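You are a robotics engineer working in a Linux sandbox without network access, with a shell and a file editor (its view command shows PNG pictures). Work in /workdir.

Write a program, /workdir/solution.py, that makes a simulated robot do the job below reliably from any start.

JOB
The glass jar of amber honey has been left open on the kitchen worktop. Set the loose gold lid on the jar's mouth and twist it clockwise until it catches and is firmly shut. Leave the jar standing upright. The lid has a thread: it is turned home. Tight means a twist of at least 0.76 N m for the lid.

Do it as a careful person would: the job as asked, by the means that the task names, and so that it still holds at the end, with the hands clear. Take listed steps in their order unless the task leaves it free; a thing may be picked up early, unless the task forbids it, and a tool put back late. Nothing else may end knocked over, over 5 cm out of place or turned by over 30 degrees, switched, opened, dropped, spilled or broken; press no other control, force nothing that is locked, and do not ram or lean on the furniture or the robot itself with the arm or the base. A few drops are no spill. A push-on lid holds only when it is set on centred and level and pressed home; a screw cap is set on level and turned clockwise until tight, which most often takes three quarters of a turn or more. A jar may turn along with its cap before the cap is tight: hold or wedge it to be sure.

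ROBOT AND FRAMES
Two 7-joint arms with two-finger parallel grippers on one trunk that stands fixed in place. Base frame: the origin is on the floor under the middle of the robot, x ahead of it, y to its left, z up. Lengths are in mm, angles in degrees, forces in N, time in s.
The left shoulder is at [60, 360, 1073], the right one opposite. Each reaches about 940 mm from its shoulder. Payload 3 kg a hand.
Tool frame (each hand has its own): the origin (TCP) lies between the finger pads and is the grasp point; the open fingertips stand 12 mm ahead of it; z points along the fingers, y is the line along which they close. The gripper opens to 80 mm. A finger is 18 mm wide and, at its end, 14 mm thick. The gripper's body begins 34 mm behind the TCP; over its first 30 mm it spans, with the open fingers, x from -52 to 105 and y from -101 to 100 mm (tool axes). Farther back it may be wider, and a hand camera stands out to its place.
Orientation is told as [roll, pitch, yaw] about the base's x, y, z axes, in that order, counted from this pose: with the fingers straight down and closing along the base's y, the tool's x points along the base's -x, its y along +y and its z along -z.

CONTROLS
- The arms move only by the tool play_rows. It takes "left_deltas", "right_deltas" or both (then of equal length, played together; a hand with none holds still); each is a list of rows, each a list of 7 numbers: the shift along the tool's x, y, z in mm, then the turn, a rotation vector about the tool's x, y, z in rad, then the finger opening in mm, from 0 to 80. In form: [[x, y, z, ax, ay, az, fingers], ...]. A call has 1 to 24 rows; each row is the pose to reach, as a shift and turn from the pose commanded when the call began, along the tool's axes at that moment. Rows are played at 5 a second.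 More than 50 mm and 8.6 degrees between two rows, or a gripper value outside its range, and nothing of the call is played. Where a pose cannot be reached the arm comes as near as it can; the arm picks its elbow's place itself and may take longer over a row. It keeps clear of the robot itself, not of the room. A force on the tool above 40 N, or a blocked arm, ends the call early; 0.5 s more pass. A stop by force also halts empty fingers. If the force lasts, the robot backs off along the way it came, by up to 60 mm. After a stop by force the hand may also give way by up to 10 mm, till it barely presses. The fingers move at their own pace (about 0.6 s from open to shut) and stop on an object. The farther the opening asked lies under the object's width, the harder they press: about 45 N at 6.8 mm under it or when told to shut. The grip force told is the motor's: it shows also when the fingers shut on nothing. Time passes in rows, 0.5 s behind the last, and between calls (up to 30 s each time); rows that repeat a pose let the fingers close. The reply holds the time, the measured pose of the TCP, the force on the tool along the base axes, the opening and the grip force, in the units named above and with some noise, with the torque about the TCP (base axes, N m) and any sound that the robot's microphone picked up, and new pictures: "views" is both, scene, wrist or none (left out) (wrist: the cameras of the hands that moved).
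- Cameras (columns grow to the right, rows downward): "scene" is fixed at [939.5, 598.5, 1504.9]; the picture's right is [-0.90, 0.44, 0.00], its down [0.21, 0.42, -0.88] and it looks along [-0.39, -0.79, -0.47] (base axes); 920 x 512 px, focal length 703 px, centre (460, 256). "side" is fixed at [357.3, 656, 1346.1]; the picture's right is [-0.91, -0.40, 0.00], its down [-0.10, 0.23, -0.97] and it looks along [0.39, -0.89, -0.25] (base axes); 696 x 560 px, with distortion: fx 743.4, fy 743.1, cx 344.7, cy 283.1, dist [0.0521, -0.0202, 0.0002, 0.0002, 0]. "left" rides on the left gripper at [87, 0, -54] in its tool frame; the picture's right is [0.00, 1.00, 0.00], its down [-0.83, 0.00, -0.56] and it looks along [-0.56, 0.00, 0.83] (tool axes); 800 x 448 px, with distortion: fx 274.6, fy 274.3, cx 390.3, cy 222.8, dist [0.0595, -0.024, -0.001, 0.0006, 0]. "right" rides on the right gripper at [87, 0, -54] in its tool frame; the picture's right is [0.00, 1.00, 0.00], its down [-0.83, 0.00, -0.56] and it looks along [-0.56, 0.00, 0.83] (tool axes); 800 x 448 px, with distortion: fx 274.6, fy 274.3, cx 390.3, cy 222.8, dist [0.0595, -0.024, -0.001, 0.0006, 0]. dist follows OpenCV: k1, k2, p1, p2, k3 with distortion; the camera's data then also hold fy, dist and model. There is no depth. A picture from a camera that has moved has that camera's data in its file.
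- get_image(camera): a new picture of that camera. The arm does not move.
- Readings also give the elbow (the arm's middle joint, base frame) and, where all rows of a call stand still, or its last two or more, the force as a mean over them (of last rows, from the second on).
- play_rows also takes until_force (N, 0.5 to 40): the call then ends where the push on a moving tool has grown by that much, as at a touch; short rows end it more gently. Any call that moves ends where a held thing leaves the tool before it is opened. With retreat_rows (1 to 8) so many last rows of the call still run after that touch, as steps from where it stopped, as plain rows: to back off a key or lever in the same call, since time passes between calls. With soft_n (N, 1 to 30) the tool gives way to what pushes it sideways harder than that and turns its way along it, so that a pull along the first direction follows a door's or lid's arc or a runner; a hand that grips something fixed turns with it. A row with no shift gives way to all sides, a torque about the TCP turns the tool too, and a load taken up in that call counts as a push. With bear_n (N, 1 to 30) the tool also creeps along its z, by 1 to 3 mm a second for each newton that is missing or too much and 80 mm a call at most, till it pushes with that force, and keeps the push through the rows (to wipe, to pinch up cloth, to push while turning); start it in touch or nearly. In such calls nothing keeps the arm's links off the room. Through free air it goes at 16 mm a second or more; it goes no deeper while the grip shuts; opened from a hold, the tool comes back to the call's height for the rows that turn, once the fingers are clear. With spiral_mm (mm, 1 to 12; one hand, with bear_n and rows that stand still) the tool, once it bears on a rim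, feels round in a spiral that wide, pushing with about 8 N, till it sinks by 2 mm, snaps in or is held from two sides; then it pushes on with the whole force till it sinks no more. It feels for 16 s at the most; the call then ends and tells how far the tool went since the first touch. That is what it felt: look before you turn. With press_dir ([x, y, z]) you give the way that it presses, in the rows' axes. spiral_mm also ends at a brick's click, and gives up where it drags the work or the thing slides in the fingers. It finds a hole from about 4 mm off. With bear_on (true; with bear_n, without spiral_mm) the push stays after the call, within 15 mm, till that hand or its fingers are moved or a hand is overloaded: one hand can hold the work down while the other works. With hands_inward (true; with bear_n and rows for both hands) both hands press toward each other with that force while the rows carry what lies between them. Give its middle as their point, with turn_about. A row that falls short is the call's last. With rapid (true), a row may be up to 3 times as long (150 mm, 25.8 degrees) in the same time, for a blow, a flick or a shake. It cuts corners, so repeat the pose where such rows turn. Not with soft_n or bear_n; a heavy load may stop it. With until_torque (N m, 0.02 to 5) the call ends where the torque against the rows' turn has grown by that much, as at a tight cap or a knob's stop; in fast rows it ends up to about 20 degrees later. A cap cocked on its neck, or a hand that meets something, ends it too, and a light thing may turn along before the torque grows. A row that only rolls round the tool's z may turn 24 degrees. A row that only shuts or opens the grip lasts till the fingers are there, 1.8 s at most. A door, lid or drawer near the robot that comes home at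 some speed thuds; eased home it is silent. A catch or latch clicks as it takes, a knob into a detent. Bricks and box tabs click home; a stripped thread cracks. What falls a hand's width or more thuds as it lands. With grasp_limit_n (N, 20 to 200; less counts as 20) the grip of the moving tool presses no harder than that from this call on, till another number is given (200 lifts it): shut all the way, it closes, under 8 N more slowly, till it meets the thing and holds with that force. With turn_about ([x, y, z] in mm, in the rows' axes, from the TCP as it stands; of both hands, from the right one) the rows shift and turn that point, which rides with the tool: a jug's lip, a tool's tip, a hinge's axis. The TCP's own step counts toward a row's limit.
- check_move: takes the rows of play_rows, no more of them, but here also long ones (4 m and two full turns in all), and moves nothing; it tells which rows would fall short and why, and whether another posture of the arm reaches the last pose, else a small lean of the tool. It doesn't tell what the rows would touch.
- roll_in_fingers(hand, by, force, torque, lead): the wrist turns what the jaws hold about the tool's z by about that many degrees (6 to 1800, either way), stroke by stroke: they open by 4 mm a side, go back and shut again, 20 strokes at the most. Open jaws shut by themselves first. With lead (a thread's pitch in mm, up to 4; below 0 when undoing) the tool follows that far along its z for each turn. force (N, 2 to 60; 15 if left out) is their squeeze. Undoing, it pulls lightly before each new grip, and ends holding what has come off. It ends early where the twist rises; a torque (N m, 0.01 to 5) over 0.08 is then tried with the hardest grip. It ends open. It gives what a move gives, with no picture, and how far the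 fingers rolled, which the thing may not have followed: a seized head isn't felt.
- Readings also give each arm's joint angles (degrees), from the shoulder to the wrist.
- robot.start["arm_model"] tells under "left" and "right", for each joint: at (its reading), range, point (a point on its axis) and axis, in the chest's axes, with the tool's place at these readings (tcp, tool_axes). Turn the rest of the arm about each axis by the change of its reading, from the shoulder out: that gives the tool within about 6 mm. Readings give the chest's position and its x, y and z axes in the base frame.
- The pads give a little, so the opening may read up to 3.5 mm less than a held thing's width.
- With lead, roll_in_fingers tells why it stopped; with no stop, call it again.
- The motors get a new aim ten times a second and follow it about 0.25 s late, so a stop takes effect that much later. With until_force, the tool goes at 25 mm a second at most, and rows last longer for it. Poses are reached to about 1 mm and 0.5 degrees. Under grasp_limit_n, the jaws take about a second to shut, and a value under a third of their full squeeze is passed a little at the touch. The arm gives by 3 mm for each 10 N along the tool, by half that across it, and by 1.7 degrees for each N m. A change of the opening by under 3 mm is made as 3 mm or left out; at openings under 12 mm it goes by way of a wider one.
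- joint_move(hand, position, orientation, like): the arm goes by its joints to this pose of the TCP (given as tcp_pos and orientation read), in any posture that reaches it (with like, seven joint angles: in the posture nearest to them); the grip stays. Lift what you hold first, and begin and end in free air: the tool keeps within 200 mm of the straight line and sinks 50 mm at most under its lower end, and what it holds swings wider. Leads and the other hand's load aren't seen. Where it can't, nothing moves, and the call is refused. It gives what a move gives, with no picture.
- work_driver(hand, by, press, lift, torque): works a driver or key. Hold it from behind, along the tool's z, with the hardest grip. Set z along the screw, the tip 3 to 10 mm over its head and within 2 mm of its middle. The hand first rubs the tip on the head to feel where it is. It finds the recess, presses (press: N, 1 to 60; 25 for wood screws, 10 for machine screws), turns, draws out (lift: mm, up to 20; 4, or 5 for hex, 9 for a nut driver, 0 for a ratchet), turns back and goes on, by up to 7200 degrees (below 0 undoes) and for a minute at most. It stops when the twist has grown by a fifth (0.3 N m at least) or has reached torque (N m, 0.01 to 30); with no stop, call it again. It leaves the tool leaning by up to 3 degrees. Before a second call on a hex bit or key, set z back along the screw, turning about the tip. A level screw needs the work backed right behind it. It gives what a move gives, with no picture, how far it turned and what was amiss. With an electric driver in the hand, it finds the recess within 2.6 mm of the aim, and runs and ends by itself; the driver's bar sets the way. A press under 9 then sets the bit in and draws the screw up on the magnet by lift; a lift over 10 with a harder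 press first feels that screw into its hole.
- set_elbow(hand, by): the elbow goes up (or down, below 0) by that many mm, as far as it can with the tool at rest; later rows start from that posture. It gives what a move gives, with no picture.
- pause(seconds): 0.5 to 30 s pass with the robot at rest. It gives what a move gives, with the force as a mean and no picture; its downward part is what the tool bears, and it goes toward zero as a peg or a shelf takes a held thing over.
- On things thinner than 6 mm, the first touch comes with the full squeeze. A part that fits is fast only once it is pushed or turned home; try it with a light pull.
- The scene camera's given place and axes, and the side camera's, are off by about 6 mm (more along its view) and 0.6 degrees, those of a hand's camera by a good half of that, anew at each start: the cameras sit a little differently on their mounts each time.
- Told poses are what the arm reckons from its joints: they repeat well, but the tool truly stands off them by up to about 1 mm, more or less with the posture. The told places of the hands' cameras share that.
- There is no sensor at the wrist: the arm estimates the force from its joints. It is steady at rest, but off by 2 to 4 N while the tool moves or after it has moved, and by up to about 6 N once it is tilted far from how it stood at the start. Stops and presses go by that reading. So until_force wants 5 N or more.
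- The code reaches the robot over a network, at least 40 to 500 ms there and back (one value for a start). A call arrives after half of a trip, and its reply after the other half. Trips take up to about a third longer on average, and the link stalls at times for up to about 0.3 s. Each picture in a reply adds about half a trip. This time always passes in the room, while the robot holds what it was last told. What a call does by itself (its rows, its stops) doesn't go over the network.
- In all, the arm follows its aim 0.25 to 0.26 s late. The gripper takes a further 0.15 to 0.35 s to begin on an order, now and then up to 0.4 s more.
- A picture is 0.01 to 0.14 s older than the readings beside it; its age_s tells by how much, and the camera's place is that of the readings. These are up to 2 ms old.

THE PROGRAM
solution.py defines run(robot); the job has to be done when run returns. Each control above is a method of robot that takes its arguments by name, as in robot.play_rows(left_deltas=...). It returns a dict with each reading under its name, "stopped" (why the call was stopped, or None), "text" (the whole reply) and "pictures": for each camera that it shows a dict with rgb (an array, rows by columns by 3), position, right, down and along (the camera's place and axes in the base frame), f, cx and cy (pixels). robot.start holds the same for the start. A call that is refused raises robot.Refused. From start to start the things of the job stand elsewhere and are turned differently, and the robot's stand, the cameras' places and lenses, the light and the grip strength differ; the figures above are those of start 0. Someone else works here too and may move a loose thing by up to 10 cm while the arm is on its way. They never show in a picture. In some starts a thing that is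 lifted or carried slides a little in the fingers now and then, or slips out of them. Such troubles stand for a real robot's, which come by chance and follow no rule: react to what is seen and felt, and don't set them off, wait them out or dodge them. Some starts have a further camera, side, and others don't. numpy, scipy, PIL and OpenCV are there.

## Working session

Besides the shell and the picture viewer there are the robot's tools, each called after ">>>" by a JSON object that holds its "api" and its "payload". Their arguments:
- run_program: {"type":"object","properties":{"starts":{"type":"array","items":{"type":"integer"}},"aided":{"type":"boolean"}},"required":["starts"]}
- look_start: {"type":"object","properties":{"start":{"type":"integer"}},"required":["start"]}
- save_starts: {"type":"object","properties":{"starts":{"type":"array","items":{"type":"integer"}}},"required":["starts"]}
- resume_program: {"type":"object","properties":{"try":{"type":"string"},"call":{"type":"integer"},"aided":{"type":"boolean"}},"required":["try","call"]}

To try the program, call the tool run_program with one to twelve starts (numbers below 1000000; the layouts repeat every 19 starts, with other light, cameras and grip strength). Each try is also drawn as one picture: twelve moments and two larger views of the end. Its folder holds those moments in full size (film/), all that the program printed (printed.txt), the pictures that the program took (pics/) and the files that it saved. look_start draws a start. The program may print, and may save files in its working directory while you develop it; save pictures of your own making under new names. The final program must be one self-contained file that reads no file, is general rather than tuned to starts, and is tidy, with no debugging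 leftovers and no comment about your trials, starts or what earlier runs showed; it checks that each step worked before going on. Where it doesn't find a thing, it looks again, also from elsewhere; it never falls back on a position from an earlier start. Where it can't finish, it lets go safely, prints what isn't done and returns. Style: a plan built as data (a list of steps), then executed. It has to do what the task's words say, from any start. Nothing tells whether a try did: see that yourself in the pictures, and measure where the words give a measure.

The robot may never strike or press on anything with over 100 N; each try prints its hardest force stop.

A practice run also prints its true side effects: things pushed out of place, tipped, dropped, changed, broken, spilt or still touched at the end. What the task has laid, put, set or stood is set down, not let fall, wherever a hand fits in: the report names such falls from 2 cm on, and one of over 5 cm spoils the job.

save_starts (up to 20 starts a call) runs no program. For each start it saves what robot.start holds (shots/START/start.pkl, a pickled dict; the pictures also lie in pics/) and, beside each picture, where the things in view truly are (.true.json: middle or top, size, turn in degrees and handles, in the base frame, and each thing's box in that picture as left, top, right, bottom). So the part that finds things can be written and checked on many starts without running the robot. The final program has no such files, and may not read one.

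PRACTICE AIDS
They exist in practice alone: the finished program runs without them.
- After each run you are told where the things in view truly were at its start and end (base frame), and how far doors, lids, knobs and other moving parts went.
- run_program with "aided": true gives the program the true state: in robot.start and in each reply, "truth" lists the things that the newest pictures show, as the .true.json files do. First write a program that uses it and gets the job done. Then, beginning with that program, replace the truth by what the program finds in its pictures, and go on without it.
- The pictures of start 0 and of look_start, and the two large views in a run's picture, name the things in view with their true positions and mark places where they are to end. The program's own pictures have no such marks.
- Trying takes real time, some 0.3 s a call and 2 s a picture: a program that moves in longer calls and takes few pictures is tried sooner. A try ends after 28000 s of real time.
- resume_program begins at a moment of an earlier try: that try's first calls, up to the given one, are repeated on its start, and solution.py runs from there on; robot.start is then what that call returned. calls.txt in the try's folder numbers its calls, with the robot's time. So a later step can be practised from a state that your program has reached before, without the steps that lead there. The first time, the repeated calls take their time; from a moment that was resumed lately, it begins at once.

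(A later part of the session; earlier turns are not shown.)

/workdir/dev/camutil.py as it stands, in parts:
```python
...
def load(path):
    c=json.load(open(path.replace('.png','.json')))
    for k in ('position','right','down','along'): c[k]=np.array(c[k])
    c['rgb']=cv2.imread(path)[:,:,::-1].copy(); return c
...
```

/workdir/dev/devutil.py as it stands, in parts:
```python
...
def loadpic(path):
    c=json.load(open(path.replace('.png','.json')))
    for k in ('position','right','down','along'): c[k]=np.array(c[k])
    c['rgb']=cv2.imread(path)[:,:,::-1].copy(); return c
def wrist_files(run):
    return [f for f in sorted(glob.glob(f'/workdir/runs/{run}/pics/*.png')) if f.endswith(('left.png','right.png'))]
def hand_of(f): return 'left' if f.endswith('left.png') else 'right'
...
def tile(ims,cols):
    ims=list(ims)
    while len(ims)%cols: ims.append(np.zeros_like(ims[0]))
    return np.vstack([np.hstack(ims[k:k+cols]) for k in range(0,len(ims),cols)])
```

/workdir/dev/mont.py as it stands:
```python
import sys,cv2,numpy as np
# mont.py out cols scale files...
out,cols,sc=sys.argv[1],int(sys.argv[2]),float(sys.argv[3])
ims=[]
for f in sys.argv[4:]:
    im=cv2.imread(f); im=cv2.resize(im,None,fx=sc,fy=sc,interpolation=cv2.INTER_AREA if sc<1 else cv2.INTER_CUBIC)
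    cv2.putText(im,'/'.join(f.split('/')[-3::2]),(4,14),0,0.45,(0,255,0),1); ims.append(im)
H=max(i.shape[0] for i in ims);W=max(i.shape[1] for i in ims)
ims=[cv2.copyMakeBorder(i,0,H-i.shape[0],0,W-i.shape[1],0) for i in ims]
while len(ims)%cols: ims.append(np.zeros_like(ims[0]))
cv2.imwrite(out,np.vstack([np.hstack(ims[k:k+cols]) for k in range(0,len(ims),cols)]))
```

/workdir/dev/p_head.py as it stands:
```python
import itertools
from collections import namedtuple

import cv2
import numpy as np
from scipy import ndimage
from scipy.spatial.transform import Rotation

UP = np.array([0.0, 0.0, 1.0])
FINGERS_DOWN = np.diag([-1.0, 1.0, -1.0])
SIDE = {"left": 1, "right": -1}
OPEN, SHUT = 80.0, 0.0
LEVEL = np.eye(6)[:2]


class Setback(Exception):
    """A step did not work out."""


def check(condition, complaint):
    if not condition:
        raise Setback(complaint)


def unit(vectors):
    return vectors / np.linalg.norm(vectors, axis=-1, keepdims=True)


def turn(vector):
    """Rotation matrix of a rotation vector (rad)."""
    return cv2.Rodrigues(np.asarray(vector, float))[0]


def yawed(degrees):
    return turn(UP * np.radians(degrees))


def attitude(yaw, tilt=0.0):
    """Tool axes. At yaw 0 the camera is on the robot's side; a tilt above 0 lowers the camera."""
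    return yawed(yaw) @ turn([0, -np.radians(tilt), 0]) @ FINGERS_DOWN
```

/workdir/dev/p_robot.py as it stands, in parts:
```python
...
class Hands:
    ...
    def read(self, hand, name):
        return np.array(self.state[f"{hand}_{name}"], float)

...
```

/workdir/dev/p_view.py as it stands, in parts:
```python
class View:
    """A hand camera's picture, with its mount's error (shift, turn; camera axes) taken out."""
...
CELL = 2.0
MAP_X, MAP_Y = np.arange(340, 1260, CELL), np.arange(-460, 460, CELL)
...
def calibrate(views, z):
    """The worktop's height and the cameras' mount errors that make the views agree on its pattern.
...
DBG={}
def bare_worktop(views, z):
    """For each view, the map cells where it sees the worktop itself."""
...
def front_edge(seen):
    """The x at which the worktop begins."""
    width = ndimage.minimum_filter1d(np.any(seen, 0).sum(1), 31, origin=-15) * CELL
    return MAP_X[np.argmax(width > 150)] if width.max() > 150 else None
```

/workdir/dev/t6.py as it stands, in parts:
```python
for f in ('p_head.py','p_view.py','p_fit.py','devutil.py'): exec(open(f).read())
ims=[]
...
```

>>> {"api": "run_program", "payload": {"starts": [10,11,12,13,14,15,16,17,18], "aided": true}}

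```text
start 10: the program ran to its end; ended at 20 s after 13 calls; force stops 0; side effects: none; picture: runs/009_start10/film.png
truly, at the start (base frame, mm): honey jar middle [757.0, -52.0, 958.0], turned 19.0 degrees; lid middle [838.0, 230.0, 1111.0], turned -100.0 degrees; shelf stable milk carton middle [838.0, 230.0, 1011.0], turned -100.0 degrees; lid middle [786.0, 40.0, 917.0], turned 90.0 degrees
truly, at the end (base frame, mm): honey jar middle [757.0, -52.0, 958.0], turned 19.0 degrees; lid middle [838.0, 230.0, 1111.0], turned -100.0 degrees; shelf stable milk carton middle [838.0, 230.0, 1011.0], turned -100.0 degrees; lid middle [786.0, 40.0, 917.0], turned 90.0 degrees
truly, parts that move: wall cupboard light button slides from 0 (shut) to 2 (open) mm: -0 at the start, -0 to -0 on the way, -0 at the end; kettle lid turns from 0 (shut) to 82 (open) degrees: -0 at the start, -0 to -0 on the way, -0 at the end; kettle switch turns from 0 (shut) to 14 (open) degrees: 0 at the start, 0 to 0 on the way, 0 at the end
     1.7 left  [ 499.8  170.4 1249.9    0.1    9.8] err [-0.2  0.4 -0.1  0.1 -0.2] F [ 0.3  0.5 -0.6] Tz -0.13 w 80.1 0.1 elbow [  26.  360. 1398.] [] 
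     1.7 right [ 498.9 -170.3 1249.6    0.2   10.3] err [-1.1 -0.3 -0.4  0.2  0.3] F [-0.1  0.2 -0.3] Tz -0.01 w 80.1 0.0 elbow [  20. -351. 1397.] [] 
905.546629420998 570.0
     7.4 left  [ 719.9  199.1 1216.9  -85.2    0.1] err [-0.1 -0.9  1.4 -0.2  0.1] F [0.3 1.  0.4] Tz -0.08 w 80.1 0.0 elbow [ 266.  311. 1322.] [] 
     7.4 right [ 720.3 -200.9 1214.4   84.6    0.3] err [ 0.3 -0.9 -1.1 -0.4  0.3] F [ 0.4  0.  -1. ] Tz -0.05 w 80.1 0.0 elbow [ 268. -316. 1321.] [] 
    12.2 left  [ 810.2  150.5 1206.2 -194.9  -35.3] err [ 0.2  0.5  0.7  0.1 -0.3] F [-1.6 -2.3  0. ] Tz 0.2 w 80.1 0.0 elbow [ 255.  329. 1334.] [] 
    12.2 right [ 810.  -149.4 1205.6  195.1  -34.9] err [0.  0.6 0.1 0.1 0.1] F [-0.9 -1.  -0.3] Tz 0.12 w 80.1 0.0 elbow [ 257. -335. 1332.] [] 
    18.2 left  [ 594.8  239.7 1180.5  -37.8   16.1] err [ 24.8 -10.3   5.  -12.8  -3.9] F [0.5 0.4 1.3] Tz -0.02 w 80.1 0.0 elbow [  80.  354. 1399.] [] 
    18.2 right [ 594.9 -241.2 1180.6   37.9   16.2] err [24.9  8.8  5.1 12.9 -3.8] F [-0.8  1.1  0.8] Tz -0.12 w 80.1 0.1 elbow [  79. -351. 1399.] [] 
    19.5 left  [ 569.9  250.2 1176.5  -25.3   20. ] err [-0.1  0.2  1.  -0.3  0. ] F [ 0.1 -1.5 -0.6] Tz 0.17 w 80.1 0.1 elbow [  41.  362. 1399.] [] 
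    19.5 right [ 569.2 -249.5 1176.7   25.4   20.2] err [-0.8  0.5  1.2  0.4  0.2] F [-0.7 -0.5 -0.8] Tz 0.03 w 80.1 0.1 elbow [  39. -351. 1399.] []

start 11: the program ran to its end; ended at 18 s after 13 calls; force stops 0; side effects: none; picture: runs/009_start11/film.png
truly, at the start (base frame, mm): honey jar middle [835.0, -115.0, 958.0], turned 15.0 degrees; lid middle [838.0, 180.0, 1111.0], turned -100.0 degrees; shelf stable milk carton middle [838.0, 180.0, 1011.0], turned -100.0 degrees; lid middle [730.0, 125.0, 917.0], turned 90.0 degrees
truly, at the end (base frame, mm): honey jar middle [835.0, -115.0, 958.0], turned 15.0 degrees; lid middle [838.0, 180.0, 1111.0], turned -100.0 degrees; shelf stable milk carton middle [838.0, 180.0, 1011.0], turned -100.0 degrees; lid middle [730.0, 125.0, 917.0], turned 90.0 degrees
truly, parts that move: kettle lid turns from 0 (shut) to 82 (open) degrees: -0 at the start, -0 to -0 on the way, -0 at the end; kettle switch turns from 0 (shut) to 14 (open) degrees: 0 at the start, 0 to 0 on the way, 0 at the end
     1.7 left  [ 499.9  169.9 1249.9    0.1    9.9] err [-0.1 -0.1 -0.1  0.1 -0.1] F [-1.1  0.6  0.8] Tz -0.2 w 79.9 0.1 elbow [  22.  350. 1397.] [] 
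     1.7 right [ 500.2 -170.4 1249.8   -0.1    9.8] err [ 0.2 -0.4 -0.2 -0.1 -0.2] F [-0.4  0.1  1.6] Tz 0.13 w 79.9 0.1 elbow [  21. -347. 1397.] [] 
910.9584575122703 568.0
     7.1 left  [ 718.1  199.8 1220.8  -85.    -0.2] err [ 0.1 -0.2 -0.2 -0.  -0.2] F [-0.2  0.   1. ] Tz -0.06 w 79.9 0.1 elbow [ 266.  317. 1322.] [] 
     7.1 right [ 718.1 -199.4 1221.6   85.     0.1] err [ 0.1  0.6  0.6 -0.   0.1] F [0.7 0.1 1.4] Tz 0.1 w 79.9 0.2 elbow [ 266. -319. 1323.] [] 
    11.4 left  [ 810.4  150.5 1211.4 -194.9  -34.9] err [0.4 0.5 0.4 0.1 0.1] F [-1.3  0.6  2.3] Tz -0.14 w 79.9 0.1 elbow [ 258.  336. 1332.] [] 
    11.4 right [ 809.8 -149.5 1210.5  194.9  -34.7] err [-0.2  0.5 -0.5 -0.1  0.3] F [-0.9 -0.8  2. ] Tz 0.15 w 79.9 0.1 elbow [ 258. -338. 1331.] [] 
    16.9 left  [ 592.2  239.3 1186.5  -38.3   16.3] err [ 24.2 -10.7   5.5 -13.3  -3.7] F [-0.5  0.1  0.5] Tz -0.35 w 79.9 0.0 elbow [  76.  350. 1399.] [] 
    16.9 right [ 592.3 -241.2 1187.2   38.    16.1] err [24.3  8.8  6.2 13.  -3.9] F [1.1 0.  1.5] Tz 0.16 w 79.9 0.0 elbow [  76. -349. 1399.] [] 
    18.1 left  [ 567.7  250.8 1180.9  -24.9   19.9] err [-0.3  0.8 -0.1  0.1 -0.1] F [-0.8 -1.4  2. ] Tz -0.13 w 79.9 0.0 elbow [  36.  350. 1399.] [] 
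    18.1 right [ 567.8 -250.1 1181.4   25.1   20. ] err [-0.2 -0.1  0.4  0.1  0. ] F [0.5 1.2 1.8] Tz 0.02 w 79.9 0.0 elbow [  36. -348. 1398.] []

start 12: the program ran to its end; ended at 21 s after 13 calls; force stops 0; side effects: none; picture: runs/009_start12/film.png
truly, at the start (base frame, mm): honey jar middle [843.0, -86.0, 958.0], turned 28.0 degrees; lid middle [888.0, 230.0, 1111.0], turned -100.0 degrees; shelf stable milk carton middle [888.0, 230.0, 1011.0], turned -100.0 degrees; lid middle [849.0, 40.0, 917.0], turned 90.0 degrees
truly, at the end (base frame, mm): honey jar middle [843.0, -86.0, 958.0], turned 28.0 degrees; lid middle [888.0, 230.0, 1111.0], turned -100.0 degrees; shelf stable milk carton middle [888.0, 230.0, 1011.0], turned -100.0 degrees; lid middle [849.0, 40.0, 917.0], turned 90.0 degrees
truly, parts that move: kettle lid turns from 0 (shut) to 82 (open) degrees: -0 at the start, -0 to -0 on the way, -0 at the end; kettle switch turns from 0 (shut) to 14 (open) degrees: 0 at the start, 0 to 0 on the way, 0 at the end
     1.9 left  [ 499.8  170.3 1250.     0.     9.9] err [-0.2  0.3  0.   0.  -0.1] F [ 0.3 -0.1  0.8] Tz 0.18 w 79.9 0.1 elbow [  21.  347. 1397.] [] 
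     1.9 right [ 499.2 -169.8 1250.3   -0.2   10.1] err [-0.8  0.2  0.3 -0.2  0.1] F [ 0.8 -2.4  0.9] Tz 0.14 w 79.9 0.0 elbow [  21. -349. 1397.] [] 
908.0985957372823 618.0
     7.6 left  [ 740.8  199.9 1217.8  -84.9   -0.2] err [ 0.8 -0.1 -0.3  0.1 -0.2] F [0.5 0.8 1.6] Tz -0.05 w 79.9 0.0 elbow [ 296.  312. 1294.] [] 
     7.6 right [ 741.3 -199.  1217.5   85.1    0.1] err [ 1.3  1.  -0.6  0.1  0.1] F [ 1.  -0.4  1.4] Tz 0.07 w 79.9 0.1 elbow [ 300. -310. 1289.] [] 
    12.6 left  [ 809.4  150.  1209.4 -195.2  -35.1] err [-0.6  0.   1.3 -0.2 -0.1] F [ 0.1 -0.2  1.6] Tz 0.16 w 79.9 0.0 elbow [ 257.  338. 1332.] [] 
    12.6 right [ 809.6 -150.3 1208.9  195.1  -35.4] err [-0.4 -0.3  0.8  0.1 -0.4] F [ 0.  -0.6  0.7] Tz 0.08 w 79.9 0.1 elbow [ 256. -337. 1333.] [] 
    18.6 left  [ 638.4  239.2 1183.9  -37.7   16.2] err [ 20.4 -10.8   5.8 -12.7  -3.8] F [1.5 0.7 0.7] Tz 0.17 w 79.9 0.0 elbow [ 121.  348. 1394.] [] 
    18.6 right [ 638.4 -240.2 1183.7   37.6   15.8] err [20.4  9.8  5.6 12.6 -4.2] F [ 0.7 -1.1 -0.5] Tz 0.33 w 79.9 0.2 elbow [ 123. -348. 1393.] [] 
    20.0 left  [ 617.4  250.1 1178.3  -25.    19.8] err [-0.6  0.1  0.2 -0.  -0.2] F [ 1.1 -0.1  1.3] Tz 0.23 w 79.9 0.0 elbow [  87.  349. 1398.] [] 
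    20.0 right [ 617.4 -249.6 1178.7   25.6   20.2] err [-0.6  0.4  0.6  0.6  0.2] F [ 0.4 -1.   1.5] Tz -0.02 w 79.9 0.1 elbow [  86. -350. 1398.] []

start 13: the program ran to its end; ended at 22 s after 13 calls; force stops 0; side effects: none; picture: runs/009_start13/film.png
truly, at the start (base frame, mm): honey jar middle [748.0, -163.0, 958.0], turned -29.0 degrees; lid middle [788.0, 230.0, 1111.0], turned -100.0 degrees; lid middle [680.0, 90.0, 917.0], turned 90.0 degrees; shelf stable milk carton middle [788.0, 230.0, 1011.0], turned -100.0 degrees; kettle lid middle [979.0, 65.0, 1125.0], turned to -0.0 degrees (shut 0.0, open 82.0); kettle switch middle [881.0, 12.0, 948.0], turned to 0.0 degrees (shut 0.0, open 14.0)
truly, at the end (base frame, mm): honey jar middle [748.0, -163.0, 958.0], turned -29.0 degrees; lid middle [788.0, 230.0, 1111.0], turned -100.0 degrees; shelf stable milk carton middle [788.0, 230.0, 1011.0], turned -100.0 degrees; lid middle [680.0, 90.0, 917.0], turned 90.0 degrees
truly, parts that move: kettle lid turns from 0 (shut) to 82 (open) degrees: -0 at the start, -0 to -0 on the way, -0 at the end; kettle switch turns from 0 (shut) to 14 (open) degrees: 0 at the start, 0 to 0 on the way, 0 at the end
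     1.7 left  [ 500.3  169.7 1249.8   -0.1   10.1] err [ 0.3 -0.3 -0.2 -0.1  0.1] F [-0.8  0.5  0.8] Tz -0.29 w 79.9 0.1 elbow [  28.  365. 1398.] [] 
     1.7 right [ 500.1 -169.3 1249.8   -0.2    9.7] err [ 0.1  0.7 -0.2 -0.2 -0.3] F [-0.4  1.1 -0.3] Tz 0.05 w 79.9 0.0 elbow [  20. -342. 1397.] [] 
911.1279448773938 512.0
     7.8 left  [ 661.8  200.6 1220.4  -85.    -0. ] err [-0.2  0.6 -0.7  0.  -0. ] F [-0.8  1.3  0.5] Tz -0.19 w 79.9 0.1 elbow [ 201.  319. 1365.] [] 
     7.8 right [ 662.5 -200.1 1221.9   85.4    0. ] err [ 0.5 -0.1  0.8  0.4  0. ] F [1.6 0.4 0. ] Tz -0.02 w 79.9 0.0 elbow [ 204. -329. 1365.] [] 
    12.9 left  [ 762.4  150.6 1211.6 -194.9  -35.2] err [ 0.4  0.6  0.5  0.1 -0.2] F [-1.7  1.6  0.5] Tz -0.29 w 79.9 0.1 elbow [ 206.  324. 1363.] [] 
    12.9 right [ 761.6 -150.5 1212.1  194.8  -35. ] err [-0.4 -0.5  1.  -0.2 -0. ] F [0.8 2.4 1.6] Tz -0.15 w 79.9 0.1 elbow [ 209. -335. 1362.] [] 
    19.4 left  [ 535.7  239.7 1188.1  -38.1   15.9] err [ 23.7 -10.3   7.  -13.1  -4.1] F [-0.4  1.2  0.3] Tz -0.21 w 79.9 0.1 elbow [  26.  374. 1397.] [] 
    19.4 right [ 536.1 -240.3 1186.6   38.    16.2] err [24.1  9.7  5.5 13.  -3.8] F [-0.8  2.3  0.9] Tz -0.09 w 79.9 0.0 elbow [  20. -348. 1397.] [] 
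    20.8 left  [ 511.   249.7 1181.2  -24.9   20.1] err [-1.  -0.3  0.1  0.1  0.1] F [-0.3  0.9  0. ] Tz -0.3 w 79.9 0.1 elbow [ -16.  377. 1390.] [] 
    20.8 right [ 511.9 -250.2 1181.    25.    19.8] err [-0.1 -0.2 -0.1  0.  -0.2] F [ 0.1 -0.3  0.9] Tz 0.08 w 79.9 0.1 elbow [ -21. -344. 1389.] []

start 14: the program ran to its end; ended at 20 s after 13 calls; force stops 0; side effects: none; picture: runs/009_start14/film.png
truly, at the start (base frame, mm): honey jar middle [755.0, -7.0, 958.0], turned -153.0 degrees; lid middle [738.0, 230.0, 1111.0], turned -100.0 degrees; shelf stable milk carton middle [738.0, 230.0, 1011.0], turned -100.0 degrees; kettle lid middle [928.0, 65.0, 1125.0], turned to -0.0 degrees (shut 0.0, open 82.0); lid middle [571.0, 40.0, 917.0], turned 90.0 degrees; tumbler middle [791.0, -330.0, 956.0], turned 90.0 degrees; kettle switch middle [831.0, 13.0, 948.0], turned to 0.0 degrees (shut 0.0, open 14.0); kettle middle [928.0, 37.0, 1024.0], turned -90.0 degrees
truly, at the end (base frame, mm): honey jar middle [755.0, -7.0, 958.0], turned -153.0 degrees; lid middle [738.0, 230.0, 1111.0], turned -100.0 degrees; shelf stable milk carton middle [738.0, 230.0, 1011.0], turned -100.0 degrees; lid middle [571.0, 40.0, 917.0], turned 90.0 degrees; tumbler middle [791.0, -330.0, 956.0], turned 90.0 degrees
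truly, parts that move: kettle lid turns from 0 (shut) to 82 (open) degrees: -0 at the start, -0 to -0 on the way, -0 at the end; kettle switch turns from 0 (shut) to 14 (open) degrees: 0 at the start, 0 to 0 on the way, 0 at the end
     1.6 left  [ 499.3  169.9 1250.6    0.    10. ] err [-0.7 -0.1  0.6  0.  -0. ] F [ 1.  -0.4  1.3] Tz 0.12 w 79.9 0.1 elbow [  22.  351. 1397.] [] 
     1.6 right [ 500.1 -170.  1250.1   -0.2   10. ] err [ 0.1  0.   0.1 -0.2  0. ] F [-1.6 -1.3  1.1] Tz 0.2 w 79.9 0.1 elbow [  21. -347. 1397.] [] 
901.3075780318014 478.0
     7.2 left  [ 629.3  200.2 1210.3  -85.    -0. ] err [ 1.3  0.2 -1.   0.  -0. ] F [ 0.3 -2.6 -0.1] Tz 0.21 w 79.9 0.1 elbow [ 169.  331. 1380.] [] 
     7.2 right [ 627.9 -199.7 1210.6   85.3    0.1] err [-0.1  0.3 -0.7  0.3  0.1] F [-0.4 -1.   1.3] Tz 0.01 w 79.9 0.1 elbow [ 167. -332. 1380.] [] 
    12.0 left  [ 727.8  150.3 1202.2 -194.9  -35.3] err [-0.2  0.3  0.9  0.1 -0.3] F [ 0.2 -0.1  0.1] Tz 0.24 w 79.9 0.0 elbow [ 176.  329. 1377.] [] 
    12.0 right [ 728.2 -150.4 1202.2  194.9  -34.9] err [ 0.2 -0.4  0.9 -0.1  0.1] F [-0.2 -2.6  1.6] Tz 0.18 w 79.9 0.0 elbow [ 178. -330. 1376.] [] 
    17.9 left  [ 502.3  239.8 1177.4  -37.9   15.8] err [ 24.3 -10.2   6.1 -12.9  -4.2] F [ 1.  -0.2 -0.2] Tz 0.16 w 79.9 0.1 elbow [ -12.  359. 1392.] [] 
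    17.9 right [ 502.4 -240.2 1176.    37.9   16. ] err [24.4  9.8  4.7 12.9 -4. ] F [1.  0.1 1.2] Tz 0.15 w 79.9 0.1 elbow [ -13. -355. 1391.] [] 
    19.2 left  [ 477.2  249.9 1171.9  -25.2   20.2] err [-0.8 -0.1  0.6 -0.2  0.2] F [-0.1  0.3  0.5] Tz 0.07 w 79.9 0.2 elbow [ -55.  355. 1379.] [] 
    19.2 right [ 477.9 -249.9 1172.4   25.1   20.1] err [-0.1  0.1  1.1  0.1  0.1] F [ 0.1 -2.1  2.2] Tz 0.08 w 79.9 0.1 elbow [ -55. -350. 1379.] []

start 15: the program ran to its end; ended at 19 s after 13 calls; force stops 0; side effects: none; picture: runs/009_start15/film.png
truly, at the start (base frame, mm): honey jar middle [881.0, -119.0, 958.0], turned -112.0 degrees; lid middle [838.0, 230.0, 1111.0], turned -100.0 degrees; shelf stable milk carton middle [838.0, 230.0, 1011.0], turned -100.0 degrees; lid middle [730.0, 86.0, 917.0], turned 90.0 degrees; wall cupboard light button middle [933.0, 400.0, 1406.0], slid to -0.0 (shut 0.0, open 2.0)
truly, at the end (base frame, mm): honey jar middle [881.0, -119.0, 958.0], turned -112.0 degrees; lid middle [838.0, 230.0, 1111.0], turned -100.0 degrees; shelf stable milk carton middle [838.0, 230.0, 1011.0], turned -100.0 degrees; lid middle [730.0, 86.0, 917.0], turned 90.0 degrees; tumbler middle [950.0, -284.0, 956.0], turned 90.0 degrees
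truly, parts that move: wall cupboard light button slides from 0 (shut) to 2 (open) mm: -0 at the start, -0 to -0 on the way, -0 at the end; kettle lid turns from 0 (shut) to 82 (open) degrees: -0 at the start, -0 to -0 on the way, -0 at the end; kettle switch turns from 0 (shut) to 14 (open) degrees: 0 at the start, 0 to 0 on the way, 0 at the end
     1.6 left  [ 500.1  170.  1249.3    0.1    9.8] err [ 0.1  0.  -0.7  0.1 -0.2] F [-1.2 -0.7 -1.8] Tz 0.04 w 79.9 0.1 elbow [  27.  360. 1398.] [] 
     1.6 right [ 499.2 -169.5 1249.8   -0.1   10. ] err [-0.8  0.5 -0.2 -0.1 -0. ] F [ 0.5 -0.4  0.4] Tz 0.01 w 79.9 0.1 elbow [  21. -349. 1397.] [] 
905.5678462645546 572.0
     7.1 left  [ 721.8  199.8 1216.6  -85.1    0.2] err [-0.2 -0.2  1.  -0.1  0.2] F [-1.8  0.5  1.1] Tz -0.11 w 79.9 0.1 elbow [ 268.  311. 1320.] [] 
     7.1 right [ 722.8 -200.7 1215.1   85.     0.1] err [ 0.8 -0.7 -0.5 -0.   0.1] F [1.1 0.7 0.1] Tz 0.02 w 79.9 0.1 elbow [ 270. -317. 1319.] [] 
    11.7 left  [ 810.6  149.6 1205.8 -195.   -35.4] err [ 0.6 -0.4  0.2 -0.  -0.4] F [ 0.2 -0.4  0.3] Tz 0.21 w 79.9 0.0 elbow [ 255.  329. 1333.] [] 
    11.7 right [ 809.9 -149.8 1206.   195.1  -34.7] err [-0.1  0.2  0.4  0.1  0.3] F [ 0.  -0.5 -1.1] Tz 0.03 w 79.9 0.1 elbow [ 258. -337. 1332.] [] 
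    17.4 left  [ 595.7  240.7 1182.3  -38.1   16. ] err [ 23.7  -9.3   6.7 -13.1  -4. ] F [-2.3 -1.3  0.3] Tz 0.35 w 79.9 0.0 elbow [  81.  355. 1399.] [] 
    17.4 right [ 595.8 -239.5 1180.7   37.7   16.4] err [23.8 10.5  5.1 12.7 -3.6] F [ 1.9  0.9 -0.8] Tz 0.13 w 79.9 0.0 elbow [  79. -350. 1399.] [] 
    18.7 left  [ 571.6  249.4 1176.3  -24.8   19.7] err [-0.4 -0.6  0.7  0.2 -0.3] F [-0.6 -1.9  0.7] Tz 0.1 w 79.9 0.0 elbow [  44.  362. 1399.] [] 
    18.7 right [ 572.1 -250.3 1175.8   25.3   19.9] err [ 0.1 -0.3  0.2  0.3 -0.1] F [ 0.5 -0.3  0.2] Tz 0.07 w 79.9 0.1 elbow [  42. -350. 1399.] []

start 16: the program ran to its end; ended at 22 s after 13 calls; force stops 0; side effects: none; picture: runs/009_start16/film.png
truly, at the start (base frame, mm): honey jar middle [851.0, -103.0, 958.0], turned 119.0 degrees; lid middle [838.0, 230.0, 1111.0], turned -100.0 degrees; shelf stable milk carton middle [838.0, 230.0, 1011.0], turned -100.0 degrees; lid middle [730.0, 143.0, 917.0], turned 90.0 degrees
truly, at the end (base frame, mm): honey jar middle [851.0, -103.0, 958.0], turned 119.0 degrees; lid middle [838.0, 230.0, 1111.0], turned -100.0 degrees; shelf stable milk carton middle [838.0, 230.0, 1011.0], turned -100.0 degrees; lid middle [730.0, 143.0, 917.0], turned 90.0 degrees; tumbler middle [950.0, -227.0, 956.0], turned 90.0 degrees
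truly, parts that move: kettle lid turns from 0 (shut) to 82 (open) degrees: -0 at the start, -0 to -0 on the way, -0 at the end; kettle switch turns from 0 (shut) to 14 (open) degrees: 0 at the start, 0 to 0 on the way, 0 at the end
     1.7 left  [ 500.2  169.8 1250.3   -0.1   10.1] err [ 0.2 -0.2  0.3 -0.1  0.1] F [-1.1 -1.7  1.9] Tz -0.1 w 80.1 0.1 elbow [  22.  350. 1397.] [] 
     1.7 right [ 499.6 -170.6 1250.1   -0.2   10. ] err [-0.4 -0.6  0.1 -0.2  0. ] F [ 0.2 -1.1  1.4] Tz -0.02 w 80.1 0.1 elbow [  24. -356. 1398.] [] 
903.8778794043297 572.0
     7.8 left  [ 721.7  200.4 1212.7  -84.9   -0.1] err [-0.3  0.4 -1.2  0.1 -0.1] F [ 0.1 -0.9  0.6] Tz -0.13 w 80.1 0.1 elbow [ 269.  317. 1321.] [] 
     7.8 right [ 722.  -199.4 1212.8   85.3    0. ] err [ 0.   0.6 -1.1  0.3  0. ] F [ 0.4  0.1 -0.1] Tz -0.05 w 80.1 0.0 elbow [ 268. -313. 1320.] [] 
    12.8 left  [ 810.5  150.  1204.7 -194.9  -35.2] err [ 0.5  0.   0.8  0.1 -0.2] F [ 1.7 -1.6  0.1] Tz 0.0 w 80.1 0.1 elbow [ 257.  337. 1332.] [] 
    12.8 right [ 810.2 -149.3 1204.6  194.7  -35.1] err [ 0.2  0.7  0.7 -0.3 -0.1] F [-1.1 -0.3  1.7] Tz -0.3 w 80.1 0.0 elbow [ 256. -331. 1333.] [] 
    19.2 left  [ 595.3  240.4 1180.1  -37.9   15.8] err [ 23.3  -9.6   6.2 -12.9  -4.2] F [ 0.5 -0.5 -1.4] Tz 0.02 w 80.1 0.0 elbow [  81.  350. 1399.] [] 
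    19.2 right [ 596.2 -241.2 1180.1   38.1   16. ] err [24.2  8.8  6.2 13.1 -4. ] F [ 0.5 -0.1  1.1] Tz -0.07 w 80.1 0.1 elbow [  82. -353. 1399.] [] 
    20.7 left  [ 572.9  250.1 1174.3  -25.    20. ] err [ 0.9  0.1  0.4 -0.   0. ] F [-1.1 -0.2  0.1] Tz -0.12 w 80.1 0.0 elbow [  42.  350. 1399.] [] 
    20.7 right [ 572.3 -249.9 1173.6   25.1   19.9] err [ 0.3  0.1 -0.3  0.1 -0.1] F [-0.2 -0.8  1.6] Tz -0.01 w 80.1 0.1 elbow [  43. -354. 1399.] []

start 17: the program ran to its end; ended at 19 s after 13 calls; force stops 0; side effects: none; picture: runs/009_start17/film.png
truly, at the start (base frame, mm): honey jar middle [801.0, -155.0, 958.0], turned -11.0 degrees; lid middle [888.0, 230.0, 1111.0], turned -100.0 degrees; shelf stable milk carton middle [888.0, 230.0, 1011.0], turned -100.0 degrees; lid middle [861.0, 40.0, 917.0], turned 90.0 degrees
truly, at the end (base frame, mm): honey jar middle [801.0, -155.0, 958.0], turned -11.0 degrees; lid middle [888.0, 230.0, 1111.0], turned -100.0 degrees; shelf stable milk carton middle [888.0, 230.0, 1011.0], turned -100.0 degrees; lid middle [861.0, 40.0, 917.0], turned 90.0 degrees
truly, parts that move: kettle lid turns from 0 (shut) to 82 (open) degrees: -0 at the start, -0 to -0 on the way, -0 at the end; kettle switch turns from 0 (shut) to 14 (open) degrees: 0 at the start, 0 to 0 on the way, 0 at the end
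     1.4 left  [ 500.3  169.9 1250.1    0.1    9.8] err [ 0.3 -0.1  0.1  0.1 -0.2] F [ 0.7 -0.1 -1.4] Tz 0.01 w 79.9 0.0 elbow [  27.  361. 1398.] [] 
     1.4 right [ 499.4 -169.7 1249.2    0.1   10. ] err [-0.6  0.3 -0.8  0.1  0. ] F [ 0.2 -0.4  1.3] Tz -0.12 w 79.9 0.1 elbow [  21. -348. 1397.] [] 
913.4038121116498 618.0
     6.7 left  [ 740.6  199.5 1224.1  -85.3   -0.2] err [ 0.6 -0.5  0.7 -0.3 -0.2] F [-1.1  0.8 -1.3] Tz -0.14 w 79.9 0.0 elbow [ 297.  305. 1291.] [] 
     6.7 right [ 740.2 -200.6 1223.7   85.1    0. ] err [ 0.2 -0.6  0.3  0.1  0. ] F [ 1.2 -0.5  0.4] Tz 0.07 w 79.9 0.1 elbow [ 301. -311. 1288.] [] 
    11.2 left  [ 809.6  150.3 1213.5 -194.5  -35. ] err [-0.4  0.3  0.1  0.5 -0. ] F [3.  0.1 0.8] Tz -0.28 w 79.9 0.1 elbow [ 254.  327. 1334.] [] 
    11.2 right [ 811.  -150.2 1213.7  194.8  -35.4] err [ 1.  -0.2  0.3 -0.2 -0.4] F [1.  0.8 2.3] Tz -0.12 w 79.9 0.1 elbow [ 257. -336. 1332.] [] 
    17.5 left  [ 639.4  240.2 1189.6  -38.4   15.9] err [ 21.4  -9.8   6.2 -13.4  -4.1] F [ 0.3 -0.6 -1. ] Tz -0.05 w 79.9 0.1 elbow [ 123.  349. 1393.] [] 
    17.5 right [ 637.6 -240.  1190.    38.    15.9] err [19.6 10.   6.6 13.  -4.1] F [ 2.3 -1.7  1.8] Tz 0.08 w 79.9 0.0 elbow [ 122. -348. 1394.] [] 
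    18.7 left  [ 618.   250.4 1184.   -25.    20.3] err [ 0.   0.4  0.6 -0.   0.3] F [ 2.2 -0.4  1.5] Tz -0.11 w 79.9 0.1 elbow [  87.  355. 1398.] [] 
    18.7 right [ 617.8 -250.3 1183.6   24.9   20.2] err [-0.2 -0.3  0.2 -0.1  0.2] F [1.  2.1 1. ] Tz -0.07 w 79.9 0.1 elbow [  86. -350. 1398.] []

start 18: the program ran to its end; ended at 23 s after 13 calls; force stops 0; side effects: none; picture: runs/009_start18/film.png
truly, at the start (base frame, mm): honey jar middle [626.0, -100.0, 958.0], turned 106.0 degrees; lid middle [738.0, 230.0, 1111.0], turned -100.0 degrees; shelf stable milk carton middle [738.0, 230.0, 1011.0], turned -100.0 degrees; lid middle [531.0, 40.0, 917.0], turned 90.0 degrees; wall cupboard light button middle [833.0, 400.0, 1406.0], slid to -0.0 (shut 0.0, open 2.0); lid middle [879.0, -270.0, 1030.0], turned -80.0 degrees; tumbler middle [751.0, -330.0, 956.0], turned 90.0 degrees; kettle lid middle [928.0, 65.0, 1125.0], turned to -0.0 degrees (shut 0.0, open 82.0); cocoa tin middle [879.0, -270.0, 973.0], turned -80.0 degrees
truly, at the end (base frame, mm): honey jar middle [626.0, -100.0, 958.0], turned 106.0 degrees; lid middle [738.0, 230.0, 1111.0], turned -100.0 degrees; shelf stable milk carton middle [738.0, 230.0, 1011.0], turned -100.0 degrees; lid middle [531.0, 40.0, 917.0], turned 90.0 degrees; tumbler middle [751.0, -330.0, 956.0], turned 90.0 degrees; lid middle [879.0, -270.0, 1030.0], turned -80.0 degrees
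truly, parts that move: wall cupboard light button slides from 0 (shut) to 2 (open) mm: -0 at the start, -0 to -0 on the way, -0 at the end; kettle lid turns from 0 (shut) to 82 (open) degrees: -0 at the start, -0 to -0 on the way, -0 at the end; kettle switch turns from 0 (shut) to 14 (open) degrees: 0 at the start, 0 to 0 on the way, 0 at the end
     1.9 left  [ 500.   170.2 1249.9    0.1    9.9] err [ 0.   0.2 -0.1  0.1 -0.1] F [ 1.8  2.9 -0.2] Tz -0.2 w 79.9 0.1 elbow [  23.  353. 1397.] [] 
     1.9 right [ 500.  -169.7 1250.1   -0.1    9.8] err [ 0.   0.3  0.1 -0.1 -0.2] F [ 0.2 -0.4  0.2] Tz 0.07 w 79.9 0.1 elbow [  23. -349. 1397.] [] 
909.1970841800985 470.0
     8.1 left  [ 620.3  199.1 1219.4  -85.    -0.3] err [ 0.3 -0.9  0.2 -0.  -0.3] F [2.2 0.7 1.4] Tz 0.07 w 79.9 0.0 elbow [ 161.  331. 1382.] [] 
     8.1 right [ 620.4 -200.5 1219.2   85.1    0.1] err [ 0.4 -0.5  0.   0.1  0.1] F [-2.3 -0.1 -0.2] Tz -0.02 w 79.9 0.0 elbow [ 161. -332. 1382.] [] 
    13.5 left  [ 720.4  150.8 1209.3 -194.9  -34.9] err [0.4 0.8 0.1 0.1 0.1] F [ 0.9  1.3 -0.5] Tz -0.11 w 79.9 0.0 elbow [ 168.  329. 1380.] [] 
    13.5 right [ 720.4 -150.5 1210.2  195.   -35.3] err [ 0.4 -0.5  1.  -0.  -0.3] F [ 0.8 -1.6 -0.9] Tz 0.14 w 79.9 0.1 elbow [ 168. -330. 1380.] [] 
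    20.3 left  [ 493.8  240.4 1184.3  -38.1   16.1] err [ 23.8  -9.6   5.1 -13.1  -3.9] F [ 1.5 -0.4  1.6] Tz -0.14 w 79.9 0.1 elbow [ -20.  367. 1390.] [] 
    20.3 right [ 493.7 -239.9 1185.1   38.    15.9] err [23.7 10.1  5.9 13.  -4.1] F [-0.3  0.2 -0.8] Tz 0.04 w 79.9 0.0 elbow [ -20. -359. 1390.] [] 
    21.7 left  [ 469.8  249.9 1179.4  -25.    20.3] err [-0.2 -0.1  0.2 -0.   0.3] F [1.  0.9 1. ] Tz -0.1 w 79.9 0.0 elbow [ -62.  363. 1376.] [] 
    21.7 right [ 469.1 -250.3 1178.6   25.    20.3] err [-0.9 -0.3 -0.6  0.   0.3] F [ 0.1 -0.3  0.4] Tz 0.08 w 79.9 0.0 elbow [ -65. -354. 1375.] []
```

```bash
cd /workdir/dev; python3 - <<'E'
s=open('p_view.py').read()
import re
s=re.sub(r"    DBG.update.*\n","",s).replace("\nDBG={}\n","\n\n")
open('p_view.py','w').write(s)
E
cat >> devutil.py <<'E'
def survey_run(st): return f'008_start{st}' if st<10 else f'009_start{st}'
def load_survey(st):
    run=survey_run(st); V=[View(hand_of(f),loadpic(f),np.zeros(6)) for f in wrist_files(run)]
    c=f'/workdir/dev/cache/{st}.pkl'
    if not os.path.exists(c):
        z,m=calibrate(V,905); seen=bare_worktop(V,z)
        pickle.dump((z,m,[(v.place,v.axes) for v in V],seen),open(c,'wb'))
    z,m,P,seen=pickle.load(open(c,'rb'))
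    for v,(p,a) in zip(V,P): v.place,v.axes=p,a
    return V,z,m,seen
E
mkdir -p cache; cat > t7.py <<'E'
for f in ('p_head.py','p_view.py','p_fit.py','devutil.py'): exec(open(f).read())
out=[]
for st in range(19):
    V,z,m,seen=load_survey(st); n=np.sum(seen,0)
    edges=[front_edge([n>=k]) for k in (2,3,4,5)]
    print(st,round(z,2),edges)
    X,Y,Z=np.meshgrid(MAP_X[::4],MAP_Y[::4],np.arange(4,256,8.)+z,indexing='ij')
    P=np.stack([X,Y,Z],-1); full=np.ones(X.shape,bool)
    for v,s in zip(V,seen):
        hit=v.place[:2]+(P[...,:2]-v.place[:2])*((z-v.place[2])/(Z-v.place[2]))[...,None]
        idx=np.moveaxis((hit-[MAP_X[0],MAP_Y[0]])/CELL,-1,0)
        full&=~(ndimage.map_coordinates(s.astype(np.uint8),idx,order=0).astype(bool)&(Z<v.place[2]-20))
    full[MAP_X[::4]<edges[2]+15]=False
    for k in range(1,full.shape[2]): full[...,k]&=ndimage.binary_dilation(full[...,k-1])
    hm=(full*(Z-z)).max(2)
    a=cv2.applyColorMap(cv2.resize(hm.astype(np.uint8),(345,345),interpolation=cv2.INTER_NEAREST),cv2.COLORMAP_JET)[::-1,::-1].copy()
    cv2.putText(a,str(st),(5,335),0,0.7,(255,255,255),2); out.append(a)
cv2.imwrite('a.png',tile(out,5))
E
time python3 t7.py
```

```text
0 911.11 [np.float64(612.0), np.float64(618.0), np.float64(618.0), np.float64(618.0)]
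1 909.35 [np.float64(552.0), np.float64(566.0), np.float64(568.0), np.float64(568.0)]
2 909.08 [np.float64(560.0), np.float64(568.0), np.float64(568.0), np.float64(570.0)]
3 909.9 [np.float64(508.0), np.float64(512.0), np.float64(518.0), np.float64(518.0)]
4 910.67 [np.float64(562.0), np.float64(568.0), np.float64(568.0), np.float64(570.0)]
5 910.07 [np.float64(464.0), np.float64(468.0), np.float64(470.0), np.float64(470.0)]
6 910.03 [np.float64(564.0), np.float64(566.0), np.float64(568.0), np.float64(568.0)]
7 909.16 [np.float64(550.0), np.float64(566.0), np.float64(568.0), np.float64(568.0)]
8 908.68 [np.float64(510.0), np.float64(516.0), np.float64(518.0), np.float64(520.0)]
9 910.92 [np.float64(612.0), np.float64(618.0), np.float64(618.0), np.float64(620.0)]
10 909.51 [np.float64(562.0), np.float64(566.0), np.float64(568.0), np.float64(568.0)]
11 909.68 [np.float64(548.0), np.float64(566.0), np.float64(568.0), np.float64(570.0)]
12 909.81 [np.float64(614.0), np.float64(618.0), np.float64(618.0), np.float64(618.0)]
13 910.86 [np.float64(506.0), np.float64(512.0), np.float64(516.0), np.float64(516.0)]
14 909.18 [np.float64(458.0), np.float64(464.0), np.float64(468.0), np.float64(470.0)]
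15 908.83 [np.float64(562.0), np.float64(568.0), np.float64(568.0), np.float64(570.0)]
16 909.55 [np.float64(564.0), np.float64(568.0), np.float64(570.0), np.float64(570.0)]
17 911.08 [np.float64(606.0), np.float64(616.0), np.float64(616.0), np.float64(618.0)]
18 909.91 [np.float64(466.0), np.float64(468.0), np.float64(468.0), np.float64(470.0)]
real	1m57.426s
user	2m0.627s
sys	0m4.167s
```

View /workdir/dev/a.png

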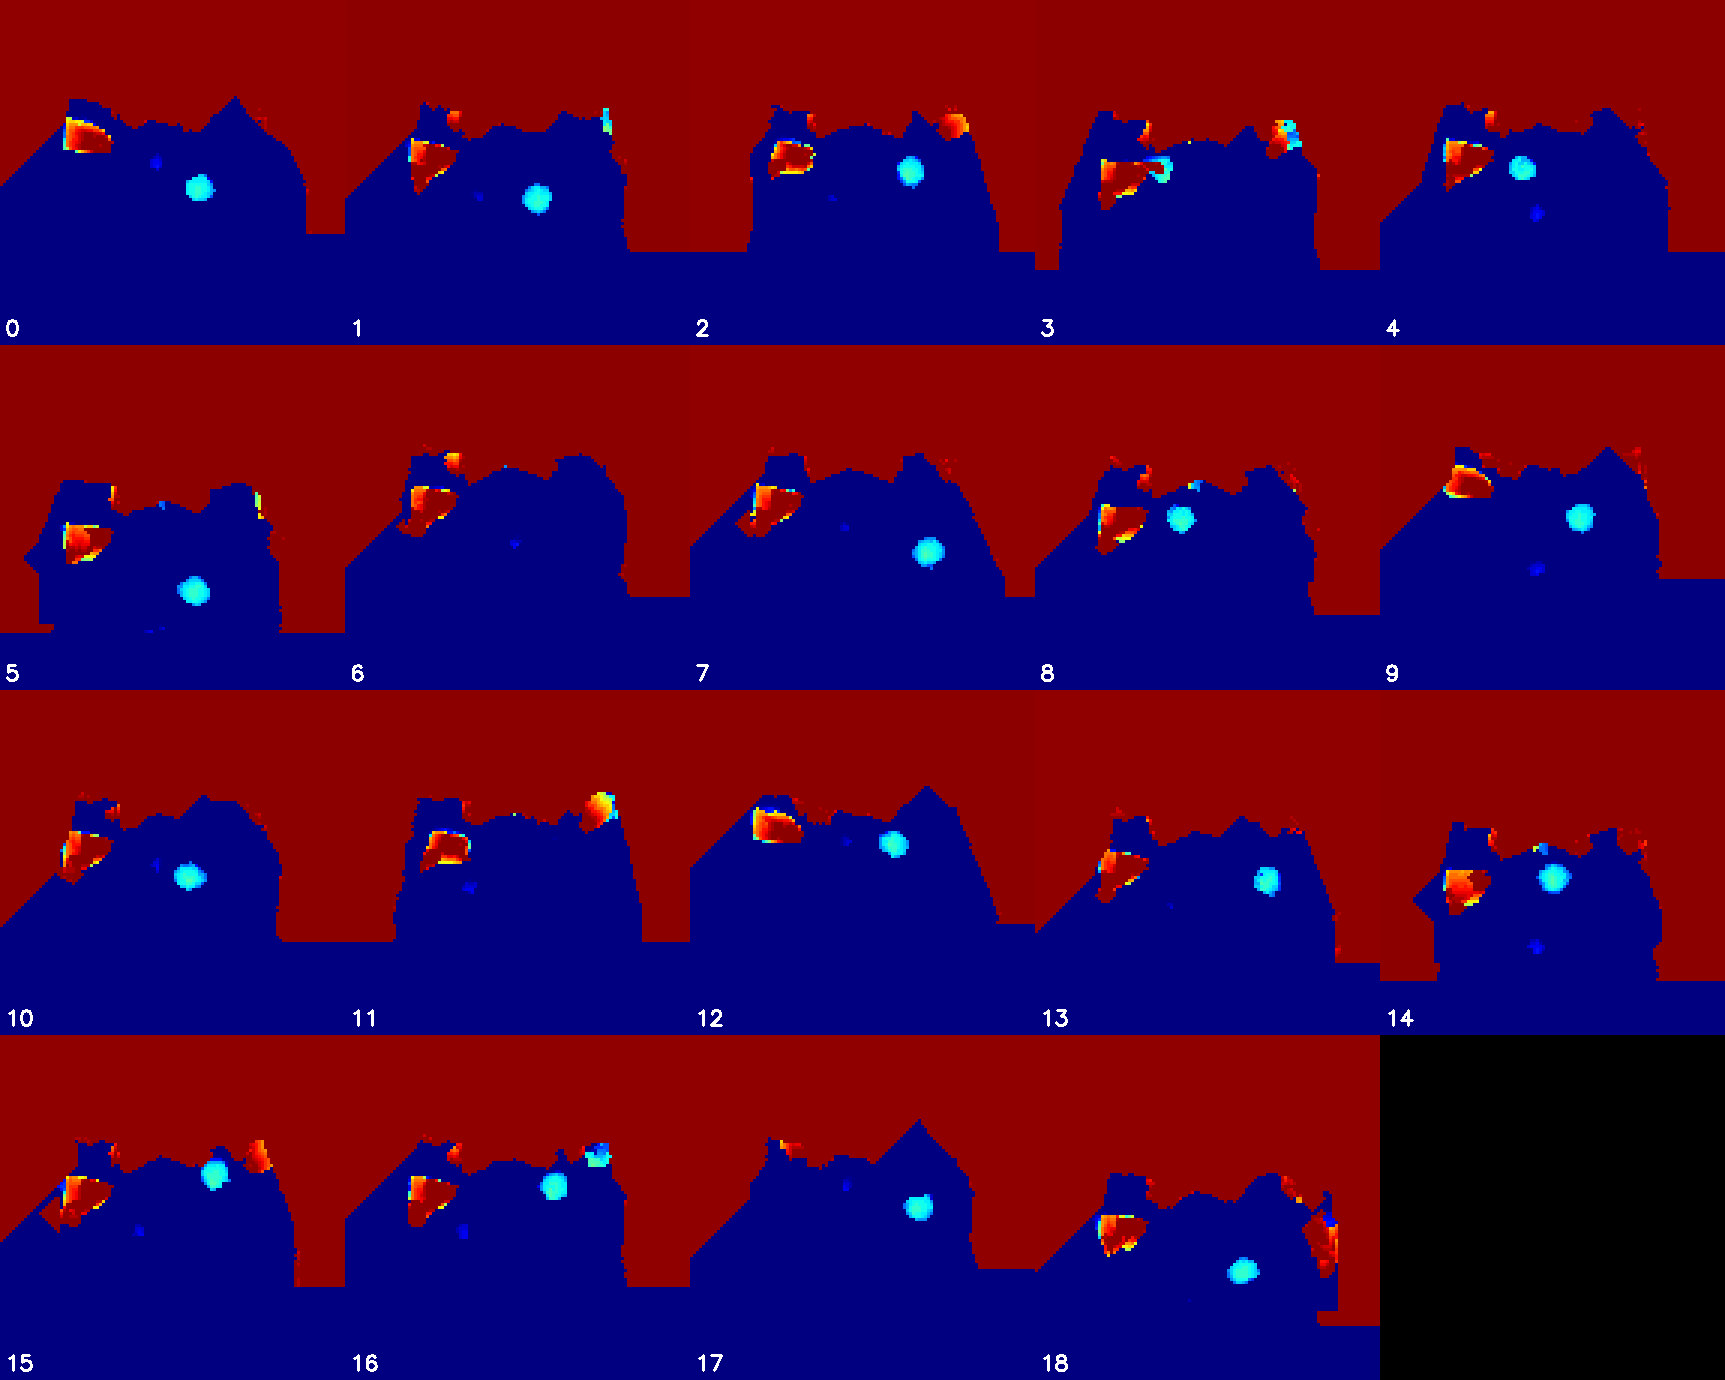

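```bash
cd /workdir/dev; python3 mont.py b.png 2 1.0 ../runs/009_start18/pics/000_scene.png ../runs/009_start18/pics/000_right.png ../runs/008_start7/pics/000_scene.png ../runs/008_start3/pics/000_scene.png; cat ../runs/009_start18/pics/000_scene.json
```

```text
{"position": [641.6, 525.6, 1617.3], "right": [-0.9487, 0.3161, 0.0], "down": [0.2031, 0.6095, -0.7664], "along": [-0.2423, -0.7271, -0.6424], "f": 703.4, "cx": 460.0, "cy": 256.0, "age_s": 0.076}
```

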